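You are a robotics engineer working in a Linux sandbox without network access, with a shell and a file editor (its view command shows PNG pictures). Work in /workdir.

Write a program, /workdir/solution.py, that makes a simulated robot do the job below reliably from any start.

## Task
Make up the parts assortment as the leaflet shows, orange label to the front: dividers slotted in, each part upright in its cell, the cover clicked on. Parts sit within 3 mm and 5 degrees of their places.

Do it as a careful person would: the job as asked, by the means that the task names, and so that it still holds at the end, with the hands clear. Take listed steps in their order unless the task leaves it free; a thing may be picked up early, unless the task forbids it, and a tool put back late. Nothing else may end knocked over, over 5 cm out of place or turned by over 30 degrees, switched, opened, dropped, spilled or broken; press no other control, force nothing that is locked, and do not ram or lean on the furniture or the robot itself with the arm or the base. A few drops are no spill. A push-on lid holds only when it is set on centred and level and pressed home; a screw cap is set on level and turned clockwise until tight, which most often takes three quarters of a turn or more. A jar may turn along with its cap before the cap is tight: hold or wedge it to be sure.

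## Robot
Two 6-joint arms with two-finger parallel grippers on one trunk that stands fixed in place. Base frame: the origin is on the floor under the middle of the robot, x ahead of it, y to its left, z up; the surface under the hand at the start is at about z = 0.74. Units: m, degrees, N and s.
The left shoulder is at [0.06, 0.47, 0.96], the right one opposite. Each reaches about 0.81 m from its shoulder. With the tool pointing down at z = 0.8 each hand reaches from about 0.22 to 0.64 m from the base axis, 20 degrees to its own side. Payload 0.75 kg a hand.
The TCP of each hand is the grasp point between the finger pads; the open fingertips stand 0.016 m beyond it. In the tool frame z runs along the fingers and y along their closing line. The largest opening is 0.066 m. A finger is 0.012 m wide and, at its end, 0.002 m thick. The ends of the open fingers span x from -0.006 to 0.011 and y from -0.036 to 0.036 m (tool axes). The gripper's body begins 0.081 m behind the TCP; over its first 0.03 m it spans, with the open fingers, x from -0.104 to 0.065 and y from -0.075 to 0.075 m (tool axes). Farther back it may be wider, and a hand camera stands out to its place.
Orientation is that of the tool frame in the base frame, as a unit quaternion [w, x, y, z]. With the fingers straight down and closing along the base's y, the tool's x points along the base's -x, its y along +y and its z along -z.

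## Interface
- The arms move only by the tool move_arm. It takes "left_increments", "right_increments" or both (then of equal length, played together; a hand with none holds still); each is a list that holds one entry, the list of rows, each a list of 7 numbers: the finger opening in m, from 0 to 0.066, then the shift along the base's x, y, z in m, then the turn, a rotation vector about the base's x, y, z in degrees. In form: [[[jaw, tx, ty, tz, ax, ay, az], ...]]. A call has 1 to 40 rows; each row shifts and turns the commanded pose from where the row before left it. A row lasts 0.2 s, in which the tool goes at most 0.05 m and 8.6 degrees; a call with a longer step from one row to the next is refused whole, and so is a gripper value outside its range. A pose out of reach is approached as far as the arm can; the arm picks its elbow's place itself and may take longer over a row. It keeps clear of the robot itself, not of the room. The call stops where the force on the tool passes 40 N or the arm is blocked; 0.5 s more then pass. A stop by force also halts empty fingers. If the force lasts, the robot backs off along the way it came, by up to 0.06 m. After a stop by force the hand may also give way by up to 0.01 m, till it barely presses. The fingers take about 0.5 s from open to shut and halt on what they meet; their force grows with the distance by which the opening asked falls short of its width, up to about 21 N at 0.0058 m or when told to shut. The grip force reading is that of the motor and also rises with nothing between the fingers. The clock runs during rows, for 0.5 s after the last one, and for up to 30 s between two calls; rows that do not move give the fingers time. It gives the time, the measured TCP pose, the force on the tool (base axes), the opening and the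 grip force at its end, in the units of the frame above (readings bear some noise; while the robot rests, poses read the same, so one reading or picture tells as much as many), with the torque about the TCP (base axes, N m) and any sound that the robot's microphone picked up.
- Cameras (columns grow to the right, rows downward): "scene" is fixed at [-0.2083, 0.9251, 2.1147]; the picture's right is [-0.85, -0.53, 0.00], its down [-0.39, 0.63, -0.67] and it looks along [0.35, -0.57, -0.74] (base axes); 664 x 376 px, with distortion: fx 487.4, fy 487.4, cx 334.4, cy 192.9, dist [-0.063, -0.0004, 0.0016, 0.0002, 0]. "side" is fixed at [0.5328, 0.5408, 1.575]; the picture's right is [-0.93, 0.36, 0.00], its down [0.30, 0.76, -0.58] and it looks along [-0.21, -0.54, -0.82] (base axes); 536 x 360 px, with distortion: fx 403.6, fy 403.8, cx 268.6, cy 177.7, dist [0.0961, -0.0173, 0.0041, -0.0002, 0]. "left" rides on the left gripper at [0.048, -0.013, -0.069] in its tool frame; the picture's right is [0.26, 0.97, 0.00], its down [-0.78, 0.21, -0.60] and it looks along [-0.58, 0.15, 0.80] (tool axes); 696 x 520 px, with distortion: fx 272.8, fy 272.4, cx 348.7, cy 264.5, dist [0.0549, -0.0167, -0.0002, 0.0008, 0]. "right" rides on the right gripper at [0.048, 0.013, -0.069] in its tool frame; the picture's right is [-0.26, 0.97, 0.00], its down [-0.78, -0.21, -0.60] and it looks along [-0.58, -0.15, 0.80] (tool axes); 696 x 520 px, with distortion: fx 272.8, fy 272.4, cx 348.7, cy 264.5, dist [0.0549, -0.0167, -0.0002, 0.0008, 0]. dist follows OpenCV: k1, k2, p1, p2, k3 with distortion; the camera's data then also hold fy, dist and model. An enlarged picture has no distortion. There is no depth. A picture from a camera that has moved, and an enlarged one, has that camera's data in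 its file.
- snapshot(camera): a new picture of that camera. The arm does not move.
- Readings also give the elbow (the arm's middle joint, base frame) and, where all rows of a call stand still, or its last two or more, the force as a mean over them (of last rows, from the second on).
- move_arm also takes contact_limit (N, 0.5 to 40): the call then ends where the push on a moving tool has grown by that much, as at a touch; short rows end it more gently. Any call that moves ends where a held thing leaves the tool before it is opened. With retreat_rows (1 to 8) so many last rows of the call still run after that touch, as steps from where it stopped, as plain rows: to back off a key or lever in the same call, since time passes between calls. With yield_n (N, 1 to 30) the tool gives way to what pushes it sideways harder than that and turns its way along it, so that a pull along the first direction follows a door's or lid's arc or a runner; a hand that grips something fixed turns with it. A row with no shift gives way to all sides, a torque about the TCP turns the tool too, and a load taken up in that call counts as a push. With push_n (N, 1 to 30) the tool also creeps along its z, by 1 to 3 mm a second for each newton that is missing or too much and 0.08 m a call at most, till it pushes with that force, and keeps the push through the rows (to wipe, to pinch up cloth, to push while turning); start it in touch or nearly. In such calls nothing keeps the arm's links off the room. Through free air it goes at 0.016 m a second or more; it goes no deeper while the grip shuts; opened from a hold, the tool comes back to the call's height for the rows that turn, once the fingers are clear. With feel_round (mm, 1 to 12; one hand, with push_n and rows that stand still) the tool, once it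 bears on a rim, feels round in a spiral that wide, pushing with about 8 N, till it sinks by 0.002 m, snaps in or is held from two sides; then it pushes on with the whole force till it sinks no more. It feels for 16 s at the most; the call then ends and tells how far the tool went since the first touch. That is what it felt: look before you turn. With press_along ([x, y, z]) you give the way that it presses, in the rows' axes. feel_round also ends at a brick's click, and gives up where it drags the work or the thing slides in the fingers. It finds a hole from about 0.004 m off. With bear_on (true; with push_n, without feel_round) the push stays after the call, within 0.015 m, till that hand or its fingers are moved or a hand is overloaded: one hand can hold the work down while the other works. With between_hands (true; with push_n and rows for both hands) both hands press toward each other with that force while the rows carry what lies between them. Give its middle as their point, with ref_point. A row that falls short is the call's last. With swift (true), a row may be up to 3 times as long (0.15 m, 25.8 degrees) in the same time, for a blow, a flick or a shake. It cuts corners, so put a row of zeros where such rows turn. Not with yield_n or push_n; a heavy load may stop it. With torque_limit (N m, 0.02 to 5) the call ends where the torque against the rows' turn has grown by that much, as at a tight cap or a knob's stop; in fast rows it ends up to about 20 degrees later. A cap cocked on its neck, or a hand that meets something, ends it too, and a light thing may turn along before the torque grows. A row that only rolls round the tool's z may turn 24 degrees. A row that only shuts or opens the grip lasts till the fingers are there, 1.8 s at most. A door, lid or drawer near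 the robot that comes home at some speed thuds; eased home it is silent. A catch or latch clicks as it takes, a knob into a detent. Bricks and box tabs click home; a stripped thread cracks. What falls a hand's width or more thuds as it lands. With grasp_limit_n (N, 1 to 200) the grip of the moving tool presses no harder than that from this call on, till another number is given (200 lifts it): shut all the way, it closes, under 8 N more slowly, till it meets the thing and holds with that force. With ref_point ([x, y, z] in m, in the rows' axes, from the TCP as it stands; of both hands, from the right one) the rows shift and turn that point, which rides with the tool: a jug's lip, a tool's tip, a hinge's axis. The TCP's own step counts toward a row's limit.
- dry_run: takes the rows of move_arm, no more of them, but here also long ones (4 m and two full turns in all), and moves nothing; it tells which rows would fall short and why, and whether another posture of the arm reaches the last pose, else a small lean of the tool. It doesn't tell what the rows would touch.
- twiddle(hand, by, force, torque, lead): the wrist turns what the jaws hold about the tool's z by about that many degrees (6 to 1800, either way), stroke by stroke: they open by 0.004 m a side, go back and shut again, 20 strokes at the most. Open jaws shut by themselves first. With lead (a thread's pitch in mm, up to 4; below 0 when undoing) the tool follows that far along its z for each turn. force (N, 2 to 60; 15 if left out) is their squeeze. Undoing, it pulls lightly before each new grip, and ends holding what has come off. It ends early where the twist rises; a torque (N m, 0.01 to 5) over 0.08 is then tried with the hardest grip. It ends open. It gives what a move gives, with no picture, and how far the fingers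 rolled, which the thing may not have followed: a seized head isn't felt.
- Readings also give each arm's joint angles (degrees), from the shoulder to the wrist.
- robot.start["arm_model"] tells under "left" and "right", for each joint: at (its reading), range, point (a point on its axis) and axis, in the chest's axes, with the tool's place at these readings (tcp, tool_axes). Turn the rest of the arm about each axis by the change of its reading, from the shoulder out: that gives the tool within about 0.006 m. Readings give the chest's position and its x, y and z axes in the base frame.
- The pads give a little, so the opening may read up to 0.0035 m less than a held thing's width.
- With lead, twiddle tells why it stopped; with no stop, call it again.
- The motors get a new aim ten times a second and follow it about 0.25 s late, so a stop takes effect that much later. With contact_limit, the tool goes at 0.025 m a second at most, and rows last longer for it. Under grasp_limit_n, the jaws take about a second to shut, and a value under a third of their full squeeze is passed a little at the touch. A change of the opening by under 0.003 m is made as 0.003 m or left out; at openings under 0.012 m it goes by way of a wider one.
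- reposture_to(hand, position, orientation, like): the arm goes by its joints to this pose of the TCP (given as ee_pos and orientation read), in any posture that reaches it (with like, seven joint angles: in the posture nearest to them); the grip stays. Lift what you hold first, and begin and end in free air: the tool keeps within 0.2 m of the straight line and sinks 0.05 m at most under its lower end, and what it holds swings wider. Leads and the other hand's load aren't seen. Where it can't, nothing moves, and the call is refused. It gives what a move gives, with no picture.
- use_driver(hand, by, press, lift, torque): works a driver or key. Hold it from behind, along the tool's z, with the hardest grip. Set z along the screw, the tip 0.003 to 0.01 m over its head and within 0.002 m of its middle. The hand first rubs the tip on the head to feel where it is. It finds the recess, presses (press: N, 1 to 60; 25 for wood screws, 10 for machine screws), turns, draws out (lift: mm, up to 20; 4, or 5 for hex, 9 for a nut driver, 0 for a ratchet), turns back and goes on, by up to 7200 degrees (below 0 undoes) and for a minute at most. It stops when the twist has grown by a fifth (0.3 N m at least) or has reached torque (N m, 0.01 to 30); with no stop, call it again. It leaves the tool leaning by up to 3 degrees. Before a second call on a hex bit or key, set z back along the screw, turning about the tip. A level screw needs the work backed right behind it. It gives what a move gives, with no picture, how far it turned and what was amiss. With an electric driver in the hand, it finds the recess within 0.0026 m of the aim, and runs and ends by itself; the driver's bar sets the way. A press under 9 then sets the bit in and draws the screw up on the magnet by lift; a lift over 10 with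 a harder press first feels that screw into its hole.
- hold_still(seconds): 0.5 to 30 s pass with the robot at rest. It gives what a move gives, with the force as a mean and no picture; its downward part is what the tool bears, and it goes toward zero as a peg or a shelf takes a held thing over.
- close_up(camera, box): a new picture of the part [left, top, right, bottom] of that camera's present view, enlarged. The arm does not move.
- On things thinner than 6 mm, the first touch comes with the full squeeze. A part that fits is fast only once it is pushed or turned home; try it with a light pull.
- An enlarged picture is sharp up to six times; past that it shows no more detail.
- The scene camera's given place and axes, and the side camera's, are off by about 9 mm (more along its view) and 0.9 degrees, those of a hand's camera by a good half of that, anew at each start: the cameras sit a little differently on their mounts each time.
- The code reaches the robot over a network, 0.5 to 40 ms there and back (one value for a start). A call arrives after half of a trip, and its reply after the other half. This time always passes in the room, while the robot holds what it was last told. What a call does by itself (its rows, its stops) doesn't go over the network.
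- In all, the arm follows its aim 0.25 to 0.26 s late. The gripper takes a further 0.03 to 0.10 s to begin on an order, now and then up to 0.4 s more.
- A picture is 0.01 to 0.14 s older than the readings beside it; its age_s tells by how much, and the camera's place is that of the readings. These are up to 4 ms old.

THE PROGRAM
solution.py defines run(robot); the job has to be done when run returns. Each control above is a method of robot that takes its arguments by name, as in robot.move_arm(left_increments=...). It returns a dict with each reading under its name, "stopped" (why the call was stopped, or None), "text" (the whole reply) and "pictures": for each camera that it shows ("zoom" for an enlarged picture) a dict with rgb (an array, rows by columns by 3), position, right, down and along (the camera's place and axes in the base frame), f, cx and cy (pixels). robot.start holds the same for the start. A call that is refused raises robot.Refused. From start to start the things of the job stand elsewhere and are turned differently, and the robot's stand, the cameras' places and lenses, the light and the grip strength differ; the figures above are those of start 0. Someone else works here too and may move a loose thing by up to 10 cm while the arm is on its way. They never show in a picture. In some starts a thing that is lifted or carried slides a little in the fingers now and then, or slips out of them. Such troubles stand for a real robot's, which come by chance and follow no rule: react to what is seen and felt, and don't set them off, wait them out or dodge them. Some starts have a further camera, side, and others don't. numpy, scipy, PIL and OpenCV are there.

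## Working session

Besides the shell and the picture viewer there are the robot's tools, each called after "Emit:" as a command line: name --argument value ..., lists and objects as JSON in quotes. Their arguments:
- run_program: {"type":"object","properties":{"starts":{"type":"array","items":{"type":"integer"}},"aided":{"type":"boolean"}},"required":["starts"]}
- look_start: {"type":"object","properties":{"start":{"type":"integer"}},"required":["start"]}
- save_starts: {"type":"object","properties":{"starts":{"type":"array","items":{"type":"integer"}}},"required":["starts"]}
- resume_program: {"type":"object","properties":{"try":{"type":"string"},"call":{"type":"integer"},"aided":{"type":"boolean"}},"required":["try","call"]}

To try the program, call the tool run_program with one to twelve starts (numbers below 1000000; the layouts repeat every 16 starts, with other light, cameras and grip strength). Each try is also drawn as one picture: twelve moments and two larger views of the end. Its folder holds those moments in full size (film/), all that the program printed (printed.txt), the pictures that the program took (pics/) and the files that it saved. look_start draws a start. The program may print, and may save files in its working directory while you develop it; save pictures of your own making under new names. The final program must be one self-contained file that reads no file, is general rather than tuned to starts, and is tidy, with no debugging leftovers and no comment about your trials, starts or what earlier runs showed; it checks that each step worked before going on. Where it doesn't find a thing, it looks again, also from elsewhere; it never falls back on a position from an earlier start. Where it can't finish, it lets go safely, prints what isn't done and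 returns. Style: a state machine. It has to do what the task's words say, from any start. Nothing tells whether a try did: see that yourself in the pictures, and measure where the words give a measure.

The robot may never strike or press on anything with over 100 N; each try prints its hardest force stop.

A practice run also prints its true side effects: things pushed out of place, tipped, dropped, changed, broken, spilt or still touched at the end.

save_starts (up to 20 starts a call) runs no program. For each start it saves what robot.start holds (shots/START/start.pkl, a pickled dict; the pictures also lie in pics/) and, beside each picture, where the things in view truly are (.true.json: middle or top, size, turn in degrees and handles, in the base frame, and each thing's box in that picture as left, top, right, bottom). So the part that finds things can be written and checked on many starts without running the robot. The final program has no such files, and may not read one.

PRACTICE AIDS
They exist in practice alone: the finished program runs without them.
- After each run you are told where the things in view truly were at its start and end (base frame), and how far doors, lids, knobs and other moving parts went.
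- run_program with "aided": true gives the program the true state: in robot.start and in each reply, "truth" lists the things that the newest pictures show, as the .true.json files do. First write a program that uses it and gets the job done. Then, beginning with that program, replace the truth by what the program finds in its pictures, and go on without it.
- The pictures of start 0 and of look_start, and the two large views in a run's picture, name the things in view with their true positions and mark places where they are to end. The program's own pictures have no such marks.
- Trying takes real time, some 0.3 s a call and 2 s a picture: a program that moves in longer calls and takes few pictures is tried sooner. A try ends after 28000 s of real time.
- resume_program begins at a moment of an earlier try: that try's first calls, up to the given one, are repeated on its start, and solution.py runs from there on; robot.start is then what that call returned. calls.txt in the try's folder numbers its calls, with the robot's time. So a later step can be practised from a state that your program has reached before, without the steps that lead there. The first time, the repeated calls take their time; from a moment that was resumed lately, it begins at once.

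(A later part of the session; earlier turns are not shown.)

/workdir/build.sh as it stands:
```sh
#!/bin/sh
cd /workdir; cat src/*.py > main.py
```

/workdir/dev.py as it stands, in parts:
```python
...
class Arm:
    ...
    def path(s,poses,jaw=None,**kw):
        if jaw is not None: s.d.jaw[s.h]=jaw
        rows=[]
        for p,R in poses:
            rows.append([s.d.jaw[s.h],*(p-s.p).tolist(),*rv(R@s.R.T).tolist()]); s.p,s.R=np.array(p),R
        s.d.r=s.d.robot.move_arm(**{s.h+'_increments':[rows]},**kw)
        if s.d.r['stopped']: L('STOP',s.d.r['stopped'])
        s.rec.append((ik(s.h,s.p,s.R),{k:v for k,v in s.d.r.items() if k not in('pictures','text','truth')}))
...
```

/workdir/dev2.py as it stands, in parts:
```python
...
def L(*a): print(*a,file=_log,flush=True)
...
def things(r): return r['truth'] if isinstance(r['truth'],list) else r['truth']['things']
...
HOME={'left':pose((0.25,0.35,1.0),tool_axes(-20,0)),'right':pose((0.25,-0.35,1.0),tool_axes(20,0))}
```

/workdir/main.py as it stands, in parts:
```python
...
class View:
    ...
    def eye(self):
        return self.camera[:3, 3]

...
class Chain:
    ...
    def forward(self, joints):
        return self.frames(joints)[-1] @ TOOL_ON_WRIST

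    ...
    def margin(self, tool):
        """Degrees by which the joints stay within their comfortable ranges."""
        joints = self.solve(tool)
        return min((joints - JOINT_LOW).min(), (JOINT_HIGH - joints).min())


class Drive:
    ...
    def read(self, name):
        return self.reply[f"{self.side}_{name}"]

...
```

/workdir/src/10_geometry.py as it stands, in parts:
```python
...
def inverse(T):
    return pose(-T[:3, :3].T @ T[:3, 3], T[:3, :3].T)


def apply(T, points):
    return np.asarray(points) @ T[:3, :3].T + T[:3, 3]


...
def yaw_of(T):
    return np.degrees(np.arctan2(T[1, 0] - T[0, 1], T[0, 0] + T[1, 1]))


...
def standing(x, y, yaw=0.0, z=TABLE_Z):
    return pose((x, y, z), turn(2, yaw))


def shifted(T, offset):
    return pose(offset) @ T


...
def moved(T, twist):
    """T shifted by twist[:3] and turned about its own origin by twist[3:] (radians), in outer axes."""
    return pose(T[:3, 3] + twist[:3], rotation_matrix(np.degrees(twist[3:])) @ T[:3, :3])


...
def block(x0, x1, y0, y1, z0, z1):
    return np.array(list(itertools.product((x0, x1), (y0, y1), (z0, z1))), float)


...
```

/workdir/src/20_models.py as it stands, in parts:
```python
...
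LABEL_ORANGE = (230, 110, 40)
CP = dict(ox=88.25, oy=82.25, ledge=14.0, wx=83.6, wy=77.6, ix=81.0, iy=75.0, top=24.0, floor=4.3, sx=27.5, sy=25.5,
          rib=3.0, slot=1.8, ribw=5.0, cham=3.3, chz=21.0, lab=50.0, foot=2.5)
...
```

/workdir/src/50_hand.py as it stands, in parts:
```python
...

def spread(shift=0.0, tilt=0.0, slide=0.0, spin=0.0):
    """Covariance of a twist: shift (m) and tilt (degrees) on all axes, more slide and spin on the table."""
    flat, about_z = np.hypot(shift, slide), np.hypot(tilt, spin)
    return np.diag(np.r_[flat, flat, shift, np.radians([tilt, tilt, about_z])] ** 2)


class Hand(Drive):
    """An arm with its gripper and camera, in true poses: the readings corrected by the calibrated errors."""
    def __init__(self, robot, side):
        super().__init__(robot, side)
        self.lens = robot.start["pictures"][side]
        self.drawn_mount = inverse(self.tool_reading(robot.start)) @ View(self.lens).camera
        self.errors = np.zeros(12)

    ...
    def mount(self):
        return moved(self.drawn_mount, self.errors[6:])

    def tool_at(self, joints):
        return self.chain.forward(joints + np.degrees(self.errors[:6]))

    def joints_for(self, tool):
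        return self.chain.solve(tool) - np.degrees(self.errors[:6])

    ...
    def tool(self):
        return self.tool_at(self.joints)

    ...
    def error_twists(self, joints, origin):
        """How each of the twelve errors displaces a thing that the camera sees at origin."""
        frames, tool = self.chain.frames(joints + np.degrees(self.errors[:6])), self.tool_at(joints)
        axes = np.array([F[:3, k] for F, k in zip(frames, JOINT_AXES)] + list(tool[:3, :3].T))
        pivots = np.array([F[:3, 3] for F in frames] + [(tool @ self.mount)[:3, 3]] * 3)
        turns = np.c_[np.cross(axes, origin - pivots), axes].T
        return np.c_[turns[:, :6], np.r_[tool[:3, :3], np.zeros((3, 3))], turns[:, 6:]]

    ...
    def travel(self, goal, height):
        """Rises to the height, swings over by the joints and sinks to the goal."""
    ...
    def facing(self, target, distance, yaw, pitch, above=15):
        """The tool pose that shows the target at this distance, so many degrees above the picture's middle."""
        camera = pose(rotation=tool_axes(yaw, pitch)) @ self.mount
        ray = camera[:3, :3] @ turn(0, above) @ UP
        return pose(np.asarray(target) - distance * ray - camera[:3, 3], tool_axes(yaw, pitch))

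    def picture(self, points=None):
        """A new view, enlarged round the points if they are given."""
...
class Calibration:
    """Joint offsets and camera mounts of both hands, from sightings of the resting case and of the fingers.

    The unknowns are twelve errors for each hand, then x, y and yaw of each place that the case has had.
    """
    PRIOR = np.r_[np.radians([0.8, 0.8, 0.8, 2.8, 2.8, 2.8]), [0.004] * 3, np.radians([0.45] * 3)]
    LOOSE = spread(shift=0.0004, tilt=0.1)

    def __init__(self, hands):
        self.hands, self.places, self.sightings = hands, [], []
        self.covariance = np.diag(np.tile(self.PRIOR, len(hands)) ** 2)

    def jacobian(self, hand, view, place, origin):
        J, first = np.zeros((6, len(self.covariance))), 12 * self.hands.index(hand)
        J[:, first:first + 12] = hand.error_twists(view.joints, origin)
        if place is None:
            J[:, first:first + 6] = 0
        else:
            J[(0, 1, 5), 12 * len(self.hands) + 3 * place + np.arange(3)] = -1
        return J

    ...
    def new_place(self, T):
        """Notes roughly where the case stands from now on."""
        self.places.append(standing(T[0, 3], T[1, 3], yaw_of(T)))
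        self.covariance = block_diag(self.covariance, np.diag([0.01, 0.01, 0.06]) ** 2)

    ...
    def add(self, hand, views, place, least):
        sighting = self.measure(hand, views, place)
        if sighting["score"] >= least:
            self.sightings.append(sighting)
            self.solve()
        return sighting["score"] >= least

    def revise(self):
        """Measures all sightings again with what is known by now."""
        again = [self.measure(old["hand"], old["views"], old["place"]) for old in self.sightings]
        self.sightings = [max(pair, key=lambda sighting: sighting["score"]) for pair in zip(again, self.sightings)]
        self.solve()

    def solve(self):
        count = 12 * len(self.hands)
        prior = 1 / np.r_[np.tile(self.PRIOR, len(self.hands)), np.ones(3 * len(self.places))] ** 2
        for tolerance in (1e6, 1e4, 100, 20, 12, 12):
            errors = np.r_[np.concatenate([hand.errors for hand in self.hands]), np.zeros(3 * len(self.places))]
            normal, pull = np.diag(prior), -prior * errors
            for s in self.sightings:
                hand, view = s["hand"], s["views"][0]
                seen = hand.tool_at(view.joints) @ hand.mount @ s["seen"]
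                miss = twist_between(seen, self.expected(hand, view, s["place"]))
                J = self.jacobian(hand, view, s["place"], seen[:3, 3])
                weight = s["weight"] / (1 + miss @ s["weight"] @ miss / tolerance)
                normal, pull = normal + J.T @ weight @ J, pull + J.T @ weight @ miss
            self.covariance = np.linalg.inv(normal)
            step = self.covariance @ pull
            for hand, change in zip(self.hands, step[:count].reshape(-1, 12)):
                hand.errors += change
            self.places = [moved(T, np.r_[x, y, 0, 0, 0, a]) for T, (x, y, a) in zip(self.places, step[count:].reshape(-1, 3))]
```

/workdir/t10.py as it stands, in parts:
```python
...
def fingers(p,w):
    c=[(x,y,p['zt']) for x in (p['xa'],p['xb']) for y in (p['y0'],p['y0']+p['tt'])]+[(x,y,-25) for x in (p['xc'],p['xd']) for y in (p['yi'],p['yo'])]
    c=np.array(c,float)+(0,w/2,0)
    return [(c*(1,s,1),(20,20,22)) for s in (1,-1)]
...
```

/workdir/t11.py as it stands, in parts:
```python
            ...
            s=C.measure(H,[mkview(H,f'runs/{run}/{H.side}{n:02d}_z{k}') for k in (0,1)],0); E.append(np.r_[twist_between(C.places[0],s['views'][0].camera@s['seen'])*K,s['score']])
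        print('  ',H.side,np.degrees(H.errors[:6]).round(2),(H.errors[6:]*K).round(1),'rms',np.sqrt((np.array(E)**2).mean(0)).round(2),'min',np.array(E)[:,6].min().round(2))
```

```bash
cd /workdir; python3 - <<'EOF'
s=open('src/50_hand.py').read()
s=s.replace("self.errors = np.zeros(12)","self.errors = np.zeros(ERRORS)")
s=s.replace("return moved(self.drawn_mount, self.errors[6:])","return moved(self.drawn_mount, self.errors[9:])")
s=s.replace("return self.chain.forward(joints + np.degrees(self.errors[:6]))","return shifted(self.chain.forward(joints + np.degrees(self.errors[:6])), self.errors[6:9])")
s=s.replace("return self.chain.solve(tool) - np.degrees(self.errors[:6])","return self.chain.solve(shifted(tool, -self.errors[6:9])) - np.degrees(self.errors[:6])")
s=s.replace("[F[:3, 3] for F in frames]","[F[:3, 3] + self.errors[6:9] for F in frames]")
s=s.replace("return np.c_[turns[:, :6], np.r_[tool[:3, :3], np.zeros((3, 3))], turns[:, 6:]]","return np.c_[turns[:, :6], np.eye(6, 3), np.eye(6, 3) @ tool[:3, :3], turns[:, 6:]]")
s=s.replace("each of the twelve errors","each of the errors").replace("The unknowns are twelve errors for each hand","The unknowns are the errors of each hand")
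s=s.replace("[0.004] * 3, np.radians([0.45] * 3)]","0.008, 0.008, 0.003, [0.004] * 3, np.radians([0.45] * 3)]")
s=s.replace("12 * self.hands.index","ERRORS * self.hands.index").replace("first + 12]","first + ERRORS]").replace("first:first + 6] = 0","first:first + 9] = 0").replace("12 * len(self.hands)","ERRORS * len(self.hands)").replace("reshape(-1, 12)","reshape(-1, ERRORS)")
s=s.replace("def spread(",'ERRORS = 15  # six joint offsets, the shift of the arm\'s foot and the twist of the camera on its mount\n\n\ndef spread(')
open('src/50_hand.py','w').write(s)
s=open('src/20_models.py').read()
s=s.replace("ox=88.25, oy=82.25, ledge=14.0, wx=83.6, wy=77.6, ix=81.0, iy=75.0, top=24.0, floor=4.3, sx=27.5, sy=25.5","ox=88.6, oy=82.6, ledge=14.0, wx=83.9, wy=77.9, ix=81.4, iy=75.4, top=24.0, floor=4.4, sx=27.6, sy=25.6")
open('src/20_models.py','w').write(s)
EOF
sh build.sh; sed -i 's/(H.errors\[6:\]\*K).round(1)/(H.errors[6:9]*1e3).round(1),(H.errors[9:]*K).round(1)/' t11.py; python3 t11.py | grep -v '^\[' | sed 's/  */ /g'
cat >> dev2.py <<'EOF'
K=np.array([1e3,1e3,1e3,57.3,57.3,57.3])
def tpose(t): return standing(*t['centre'][:2],t['yaw'],t['foot_top_z'][0])
def savev(v,name,**k):
    pickle.dump(dict(rgb=v.rgb,f=v.focal[0],fy=v.focal[1],cx=v.centre[0],cy=v.centre[1],position=v.camera[:3,3],right=v.camera[:3,0],down=v.camera[:3,1],along=v.camera[:3,2],tool=v.fingers[1],**k),open(name+'.pkl','wb'))
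def quick_cal(robot,tr):
    hs=[Hand(robot,h) for h in ('left','right')]; C=Calibration(hs); T0=tpose(tr['grey assortment case']); C.new_place(T0); c=T0[:3,3]+[0,0,.012]
    for H in hs: H.travel(HOME[H.side],0.98)
    for H in hs:
        rad=np.degrees(np.arctan2(*(c-H.chain.shoulder)[1::-1]))
        for k,(dist,dy) in enumerate(((0.3,0),(0.25,-60),(0.18,-30),(0.2,30),(0.27,60),(0.17,0))):
            for p in range(0,50,3):
                T=H.facing(c,dist,rad+dy,p)
                if H.chain.margin(T)>3: break
            else: continue
            H.travel(T,0.85)
            v=H.picture()
            if k==0: L('fingers',C.add(H,[H.picture(apply(H.tool,[[0,.05,.016],[0,-.05,.016]]))],None,0.4))
            ok=C.add(H,[v],0,0.5); L(H.side,k,p,ok,C.sightings[-1]['score'])
        H.travel(HOME[H.side],0.95)
    C.revise(); L(C.places[0][:2,3],yaw_of(C.places[0]),T0[:2,3],yaw_of(T0))
    for H in hs: L(np.degrees(H.errors[:6]).round(2),(H.errors[6:9]*1e3).round(1),(H.errors[9:]*K).round(1))
    return hs,C,C.places[0]@inverse(T0)
EOF
cat > solution.py <<'EOF'
import sys; sys.path.insert(0,'/workdir')
from dev2 import *
def run(robot):
    tr={}
    for t in things(robot.start): tr.setdefault(t['name'],t)
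    hs,C,G=quick_cal(robot,tr)
    for H in hs:
        for name,t in tr.items():
            if 'divider' in name and 'stand' not in name or 'case' in name: continue
            T=G@tpose(t); c=T[:3,3]+[0,0,t['size'][2]/2]; big=t['size'][0]>0.05
            if (c[1]>-0.02)!=(H.side=='left'): continue
            rad=np.degrees(np.arctan2(*(c-H.chain.shoulder)[1::-1])); r=0.11 if big else 0.034
            for k,(dist,dy,p0,ab) in enumerate(((0.15,0,0,25),(0.16,-70,0,18),(0.16,70,0,18),(0.17,20,30,10))+(((0.15,-110,0,18),(0.15,110,0,18)) if big else ())):
                for p in range(p0,50,3):
                    X=H.facing(c,dist*(1.45 if big else 1),rad+dy,p,ab)
                    if H.chain.margin(X)>2 and X[2,3]>(0.85 if 'cover' in name else 0.815): break
                else: continue
                H.travel(X,0.86); pts=c+block(-r,r,-r,r,-r,r)*(0.6 if big else 0.7)
                savev(H.picture(pts),f"{name.split()[-1]}_{name.split()[0]}_{k}",T=T)
                if big:
                    for j,d in enumerate((-1,1)): savev(H.picture(apply(T,block(-.04,.04,-.04,.04,0,.024)+[d*.045,0,0])),f"{name.split()[-1]}_{name.split()[0]}_{k}z{j}",T=T)
        H.travel(HOME[H.side],0.95)
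EOF
```

```text
014_start3 3 1.3 s [ 0.416 -0.039] -95.06
 left [-0.08 0.22 -0.76 -1.92 1.6 1.96] [4. 1.8 0.6] [-0. 0.7 -2.2 -0.3 0.1 -0.1] rms [0.56 0.41 0.58 0.12 0.15 0.03 0.89] min 0.87
 right [ 0.73 0.41 -0.09 -3.15 0.67 1.6 ] [-4. -1.8 1.4] [-6.8 -3.7 1.7 0.4 -0.1 0.5] rms [0.41 0.72 0.37 0.16 0.13 0.05 0.88] min 0.82
014_start3 6 2.3 s [ 0.416 -0.039] -95.07
 left [-0.13 0.06 -0.59 -1.84 1.64 1.88] [4. 1.5 0.2] [-0.1 0.7 -2.1 -0.2 0.1 -0. ] rms [0.36 0.37 0.25 0.06 0.13 0.02 0.89] min 0.87
 right [ 0.79 0.38 0.06 -3.13 0.59 1.63] [-4. -1.5 2. ] [-6.9 -3.4 1.6 0.5 0. 0.5] rms [0.34 0.61 0.34 0.1 0.08 0.04 0.88] min 0.83
014_start3 10 3.4 s [ 0.417 -0.039] -95.12
 left [ 0.05 0.03 -0.46 -1.87 1.56 2.12] [4.1 0.5 0.9] [-0.1 0.7 -2. -0.2 0.1 -0. ] rms [0.3 0.36 0.28 0.05 0.11 0.03 0.89] min 0.86
 right [ 0.61 0.42 0.02 -3.11 0.59 1.5 ] [-4.1 -0.5 2.2] [-6.8 -3.5 1.6 0.4 0. 0.5] rms [0.29 0.56 0.28 0.09 0.07 0.03 0.88] min 0.83
014_start9 3 1.4 s [ 0.539 -0.094] 103.76
 left [-0.26 0.06 -0.7 -2.71 -3.93 -2.34] [-5.5 4.1 -0.1] [ 0.5 -1.8 -3.9 0.3 0.8 -0.1] rms [0.51 0.87 0.42 0.13 0.22 0.09 0.9 ] min 0.87
 right [-0.64 -0.13 0.15 0.01 1.88 -1.24] [ 5.5 -4.1 0.3] [-6.3 1.4 -1.9 0.3 -0. 0.6] rms [0.51 0.47 0.69 0.12 0.33 0.06 0.89] min 0.8
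014_start9 6 2.2 s [ 0.54 -0.095] 103.48
 left [-0.08 0.51 -1.08 -2.68 -3.98 -1.93] [-6.3 2.7 2.2] [ 0.4 -1.6 -4. 0.4 0.8 -0.1] rms [0.44 0.66 0.31 0.11 0.21 0.05 0.89] min 0.86
 right [-0.95 -0.19 0.22 0.15 1.98 -1.36] [ 6.3 -2.7 0.6] [-6.3 1.7 -1.9 0.4 0.1 0.6] rms [0.37 0.32 0.34 0.07 0.16 0.05 0.88] min 0.8
014_start9 10 3.7 s [ 0.541 -0.095] 103.45
 left [-0.02 0.7 -1.32 -2.67 -3.95 -1.89] [-6.5 2.3 2.7] [ 0.4 -1.6 -4.2 0.4 0.8 -0.1] rms [0.37 0.61 0.28 0.09 0.19 0.05 0.89] min 0.86
 right [-1.04 -0.11 0.24 0.14 1.92 -1.42] [ 6.5 -2.3 1.6] [-6.3 1.7 -1.9 0.4 0.1 0.6] rms [0.33 0.31 0.35 0.06 0.14 0.04 0.88] min 0.8
```

Emit:
run_program --starts '[3,11]' --aided true

```text
start 3: the program ran to its end; ended at 250 s after 128 calls; force stops 0; side effects: none; picture: runs/015_start3/film.png
truly, at the start (base frame, m): grey assortment case middle [0.421, -0.034, 0.752], turned -95.0 degrees; long white divider middle [0.29, -0.276, 0.754], turned -76.0 degrees; long white divider middle [0.322, -0.268, 0.754], turned -76.0 degrees; short orange divider middle [0.354, -0.26, 0.754], turned -76.0 degrees; short orange divider middle [0.386, -0.252, 0.754], turned -76.0 degrees; silver capacitor middle [0.381, 0.392, 0.763], turned 3.0 degrees; red wire spool middle [0.578, -0.032, 0.758], turned -172.0 degrees; yellow transformer middle [0.488, 0.132, 0.759], turned 91.0 degrees; green pilot lamp middle [0.328, 0.25, 0.761], turned 145.0 degrees; copper choke middle [0.513, 0.205, 0.758], turned 143.0 degrees; pink capacitor middle [0.596, 0.298, 0.761], turned 21.0 degrees; gold heat sink middle [0.243, 0.169, 0.757], turned -65.0 degrees; cream rheostat middle [0.349, 0.131, 0.763], turned -31.0 degrees; fluted black knob middle [0.588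, 0.101, 0.757], turned -110.0 degrees; clear cover middle [0.531, -0.252, 0.775], turned -96.0 degrees; divider stand middle [0.338, -0.264, 0.745], turned -76.0 degrees
truly, at the end (base frame, m): grey assortment case middle [0.421, -0.034, 0.752], turned -95.0 degrees; long white divider middle [0.29, -0.276, 0.754], turned -76.0 degrees; long white divider middle [0.322, -0.268, 0.754], turned -76.0 degrees; short orange divider middle [0.354, -0.26, 0.754], turned -76.0 degrees; short orange divider middle [0.386, -0.252, 0.754], turned -76.0 degrees; silver capacitor middle [0.381, 0.392, 0.763], turned 3.0 degrees; red wire spool middle [0.578, -0.032, 0.758], turned -172.0 degrees; yellow transformer middle [0.488, 0.132, 0.759], turned 91.0 degrees; green pilot lamp middle [0.328, 0.25, 0.761], turned 145.0 degrees; copper choke middle [0.513, 0.205, 0.758], turned 143.0 degrees; pink capacitor middle [0.596, 0.298, 0.761], turned 21.0 degrees; gold heat sink middle [0.243, 0.169, 0.757], turned -65.0 degrees; cream rheostat middle [0.349, 0.131, 0.763], turned -31.0 degrees; fluted black knob middle [0.588, 0.101, 0.757], turned -110.0 degrees; clear cover middle [0.531, -0.252, 0.775], turned -96.0 degrees; divider stand middle [0.338, -0.264, 0.745], turned -76.0 degrees

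start 11: the program ran to its end; ended at 258 s after 130 calls; force stops 0; side effects: none; picture: runs/015_start11/film.png
truly, at the start (base frame, m): grey assortment case middle [0.475, 0.03, 0.752], turned -90.0 degrees; long white divider middle [0.333, -0.237, 0.754], turned -61.0 degrees; long white divider middle [0.362, -0.221, 0.754], turned -61.0 degrees; short orange divider middle [0.391, -0.206, 0.754], turned -61.0 degrees; short orange divider middle [0.42, -0.19, 0.754], turned -61.0 degrees; silver capacitor middle [0.341, 0.21, 0.763], turned -71.0 degrees; red wire spool middle [0.44, 0.316, 0.758], turned -60.0 degrees; yellow transformer middle [0.384, 0.488, 0.759], turned -16.0 degrees; green pilot lamp middle [0.614, 0.305, 0.761], turned -47.0 degrees; copper choke middle [0.479, 0.197, 0.758], turned -99.0 degrees; pink capacitor middle [0.326, 0.004, 0.761], turned 74.0 degrees; gold heat sink middle [0.455, 0.4, 0.757], turned 19.0 degrees; cream rheostat middle [0.616, 0.141, 0.763], turned 43.0 degrees; fluted black knob middle [0.612, -0.013, 0.757], turned 83.0 degrees; clear cover middle [0.588, -0.25, 0.775], turned -75.0 degrees; divider stand middle [0.376, -0.214, 0.745], turned -61.0 degrees
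truly, at the end (base frame, m): grey assortment case middle [0.475, 0.03, 0.752], turned -90.0 degrees; long white divider middle [0.333, -0.237, 0.754], turned -61.0 degrees; long white divider middle [0.362, -0.221, 0.754], turned -61.0 degrees; short orange divider middle [0.391, -0.206, 0.754], turned -61.0 degrees; short orange divider middle [0.42, -0.19, 0.754], turned -61.0 degrees; silver capacitor middle [0.341, 0.21, 0.763], turned -71.0 degrees; red wire spool middle [0.44, 0.316, 0.758], turned -60.0 degrees; yellow transformer middle [0.384, 0.488, 0.759], turned -16.0 degrees; green pilot lamp middle [0.614, 0.305, 0.761], turned -47.0 degrees; copper choke middle [0.479, 0.197, 0.758], turned -99.0 degrees; pink capacitor middle [0.326, 0.004, 0.761], turned 74.0 degrees; gold heat sink middle [0.455, 0.4, 0.757], turned 19.0 degrees; cream rheostat middle [0.616, 0.141, 0.763], turned 43.0 degrees; fluted black knob middle [0.612, -0.013, 0.757], turned 83.0 degrees; clear cover middle [0.588, -0.25, 0.775], turned -75.0 degrees; divider stand middle [0.376, -0.214, 0.745], turned -61.0 degrees
```

```bash
cd /workdir; ls; wc -l src/*.py; cat build.sh
```

```text
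__pycache__
build.sh
dev.py
dev2.py
log.txt
main.py
mont.py
my
pics
runs
shots
solution.py
src
start0
t1.py
t10.py
t11.py
t12.py
t2.py
t3.py
t4.py
t5.py
t6.py
t7.py
t8.py
t9.py
tab.py
vt.py
  176 src/10_geometry.py
   32 src/20_models.py
  208 src/30_vision.py
  113 src/40_arm.py
  172 src/50_hand.py
  701 total
#!/bin/sh
cd /workdir; cat src/*.py > main.py
```

```bash
cd /workdir; cat src/00*.py src/10_geometry.py src/20_models.py
```

```text
"""Makes up the parts assortment: case, dividers, nine parts, cover.

Every thing is modelled as a few coloured convex solids. The hand cameras measure poses by fitting the
edges of these models, which also corrects the arms' own readings. A state machine works through the
leaflet's steps and looks at the result of each one before it goes on.
Units are metres and degrees; the solids are written in millimetres.
"""
import itertools

import cv2
import numpy as np
from scipy import ndimage
from scipy.linalg import block_diag
from scipy.spatial import ConvexHull
from scipy.spatial.transform import Rotation

TABLE_Z = 0.74
UP = np.array([0.0, 0.0, 1.0])


# ---------------------------------------------------------------------------------------------- poses

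def pose(position=(0, 0, 0), rotation=None):
    T = np.eye(4)
    T[:3, 3] = position
    if rotation is not None:
        T[:3, :3] = rotation
    return T


def turn(axis, degrees):
    """Rotation matrix about the axis 0, 1 or 2."""
    c, s = np.cos(np.radians(degrees)), np.sin(np.radians(degrees))
    i, j = (axis + 1) % 3, (axis + 2) % 3
    R = np.eye(3)
    R[i, i], R[i, j], R[j, i], R[j, j] = c, -s, s, c
    return R


def inverse(T):
    return pose(-T[:3, :3].T @ T[:3, 3], T[:3, :3].T)


def apply(T, points):
    return np.asarray(points) @ T[:3, :3].T + T[:3, 3]


def rotation_vector(R):
    return Rotation.from_matrix(R).as_rotvec(degrees=True)


def rotation_matrix(vector):
    return Rotation.from_rotvec(vector, degrees=True).as_matrix()


def wrap(angle, period=360.0):
    return (angle + period / 2) % period - period / 2


def yaw_of(T):
    return np.degrees(np.arctan2(T[1, 0] - T[0, 1], T[0, 0] + T[1, 1]))


def tilt_of(T):
    return np.degrees(np.arccos(np.clip(T[2, 2], -1, 1)))


def standing(x, y, yaw=0.0, z=TABLE_Z):
    return pose((x, y, z), turn(2, yaw))


def shifted(T, offset):
    return pose(offset) @ T


def lifted(T, height):
    return shifted(T, height * UP)


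def moved(T, twist):
    """T shifted by twist[:3] and turned about its own origin by twist[3:] (radians), in outer axes."""
    return pose(T[:3, 3] + twist[:3], rotation_matrix(np.degrees(twist[3:])) @ T[:3, :3])


def twist_between(A, B):
    return np.r_[B[:3, 3] - A[:3, 3], np.radians(rotation_vector(B[:3, :3] @ A[:3, :3].T))]


def blend(A, B, share):
    return moved(A, share * twist_between(A, B))


def unit(v):
    return v / np.maximum(np.linalg.norm(v, axis=-1, keepdims=True), 1e-12)


# --------------------------------------------------------------------------------------------- solids

def block(x0, x1, y0, y1, z0, z1):
    return np.array(list(itertools.product((x0, x1), (y0, y1), (z0, z1))), float)


def prism(outline, half_thickness):
    """An outline in x and z, drawn out along y."""
    return np.array([(x, y, z) for x, z in outline for y in (-half_thickness, half_thickness)], float)


def lathe(*profile, sides=24, at=(0, 0)):
    """A convex solid of revolution through the (radius, height) pairs."""
    a = np.arange(sides) * 2 * np.pi / sides
    return np.array([(at[0] + r * np.cos(t), at[1] + r * np.sin(t), z) for r, z in profile for t in a])


def disc(radius, z0, z1, **options):
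    return lathe((radius, z0), (radius, z1), **options)


class Shape:
    """Coloured convex solids, with their faces and edges."""

    def __init__(self, solids):
        points, planes, edges, faces, self.first, self.solid = [], [], [], [], [], []
        for number, (corners, _) in enumerate(solids):
            hull = ConvexHull(corners)
            same = np.abs(hull.equations[:, None] - hull.equations).max(axis=2) < 1e-5
            kept, face = np.unique(same.argmax(axis=1), return_inverse=True)
            for i, triangle in enumerate(hull.simplices):
                for k, j in enumerate(hull.neighbors[i]):
                    if i < j and face[i] != face[j]:
                        edges.append(np.delete(triangle, k) + len(points))
                        faces.append((face[i] + len(planes), face[j] + len(planes)))
            self.first.append(len(planes))
            self.solid += [number] * len(kept)
            planes += list(hull.equations[kept])
            points += list(corners)
        self.points = np.array(points) / 1000
        self.normals, self.offsets = np.array(planes)[:, :3], np.array(planes)[:, 3] / 1000
        self.edges, self.faces, self.solid = np.array(edges), np.array(faces), np.array(self.solid)
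        self.crease = np.sum(self.normals[self.faces[:, 0]] * self.normals[self.faces[:, 1]], axis=1) < 0.8
        self.colours = np.array([colour for _, colour in solids], float)
        self.low, self.high = self.points.min(axis=0), self.points.max(axis=0)
        self.middle = (self.low + self.high) / 2
        self.radius = np.linalg.norm(self.points - self.middle, axis=1).max()

    def cast(self, origin, rays):
        """Distance to the first face that each unit ray meets (inf for none), and that face."""
        depth, face = np.full(len(rays), np.inf), np.zeros(len(rays), int)
        towards = self.middle - origin
        near = np.flatnonzero(towards @ towards - (rays @ towards) ** 2 < self.radius ** 2)
        if len(near):
            slope = (rays[near] @ self.normals.T).astype(np.float32)
            slope[slope == 0] = 1e-9
            t = -(self.normals @ origin + self.offsets).astype(np.float32) / slope
            entries = np.where(slope < 0, t, -np.inf)
            enter = np.maximum.reduceat(entries, self.first, axis=1)
            leave = np.minimum.reduceat(np.where(slope > 0, t, np.inf), self.first, axis=1)
            enter[(enter > leave) | (enter < 0)] = np.inf
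            depth[near] = enter.min(axis=1)
            face[near] = np.where(self.solid == enter.argmin(axis=1)[:, None], entries, -np.inf).argmax(axis=1)
        return depth, face

    def clearance(self, points):
        """A lower bound of each point's distance from the solids, below zero inside."""
        return np.maximum.reduceat(points @ self.normals.T + self.offsets, self.first, axis=1).min(axis=1)

    def edge_points(self, eye, spacing):
        """Points and directions along the creases and outlines that face the eye."""
        front = (self.normals @ eye + self.offsets > 0)[self.faces]
        edges = self.edges[(front[:, 0] != front[:, 1]) | (self.crease & front[:, 0])]
        start, span = self.points[edges[:, 0]], self.points[edges[:, 1]] - self.points[edges[:, 0]]
        ends = np.cumsum(np.linalg.norm(span, axis=1))
        marks = np.arange(spacing / 2, ends[-1], spacing)
        which = np.searchsorted(ends, marks)
        share = 1 - (ends[which] - marks) / np.linalg.norm(span[which], axis=1)
        self.sampled = edges[which], share
        return start[which] + share[:, None] * span[which], unit(span[which])


# --------------------------------------------------------------------------------------------- models
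TABLE_BLUE = (100, 130, 170)
GREY = (190, 190, 182)
LABEL_ORANGE = (230, 110, 40)
CP = dict(ox=88.6, oy=82.6, ledge=14.0, wx=83.9, wy=77.9, ix=81.4, iy=75.4, top=24.0, floor=4.4, sx=27.6, sy=25.6,
          rib=3.0, slot=1.8, ribw=5.0, cham=3.3, chz=21.0, lab=50.0, foot=2.5)


def case_solids(p):
    solids = [(block(-p['ix'], p['ix'], -p['iy'], p['iy'], p['foot'], p['floor']), GREY)]
    for quarter in range(4):
        a, b = ('x', 'y') if quarter % 2 == 0 else ('y', 'x')
        inner = p['i' + b]
        pieces = [block(-p['o' + a], p['o' + a], p['w' + b], p['o' + b], p['foot'], p['ledge']),
                  block(-p['w' + a], p['w' + a], inner, p['w' + b], p['foot'], p['top'])]
        for slot, side in itertools.product((-p['s' + a], p['s' + a]), (-1, 1)):
            rib = [(p['slot'], p['floor']), (p['slot'], p['chz']), (p['cham'], p['top']), (p['ribw'], p['top']), (p['ribw'], p['floor'])]
            pieces.append(prism([(slot + side * x, z) for x, z in rib], p['rib'] / 2) + (0, inner - p['rib'] / 2, 0))
        solids += [(piece @ turn(2, 90 * quarter).T, GREY) for piece in pieces]
    return solids


def finger_shape(opening):
    """Both fingers in the tool frame."""
    tip, root = block(-2.7, 7.2, 0.2, 1.9, 16.3, 16.3), block(-27.2, 22.7, 6.6, 28.8, -55, -55)
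    finger = np.concatenate([tip[::2], root[::2]]) + (0, 500 * opening, 0)
    return Shape([(finger * (1, side, 1), (5, 5, 5)) for side in (1, -1)])


CASE = Shape(case_solids(CP))cat: 'src/00*.py': No such file or directory
```

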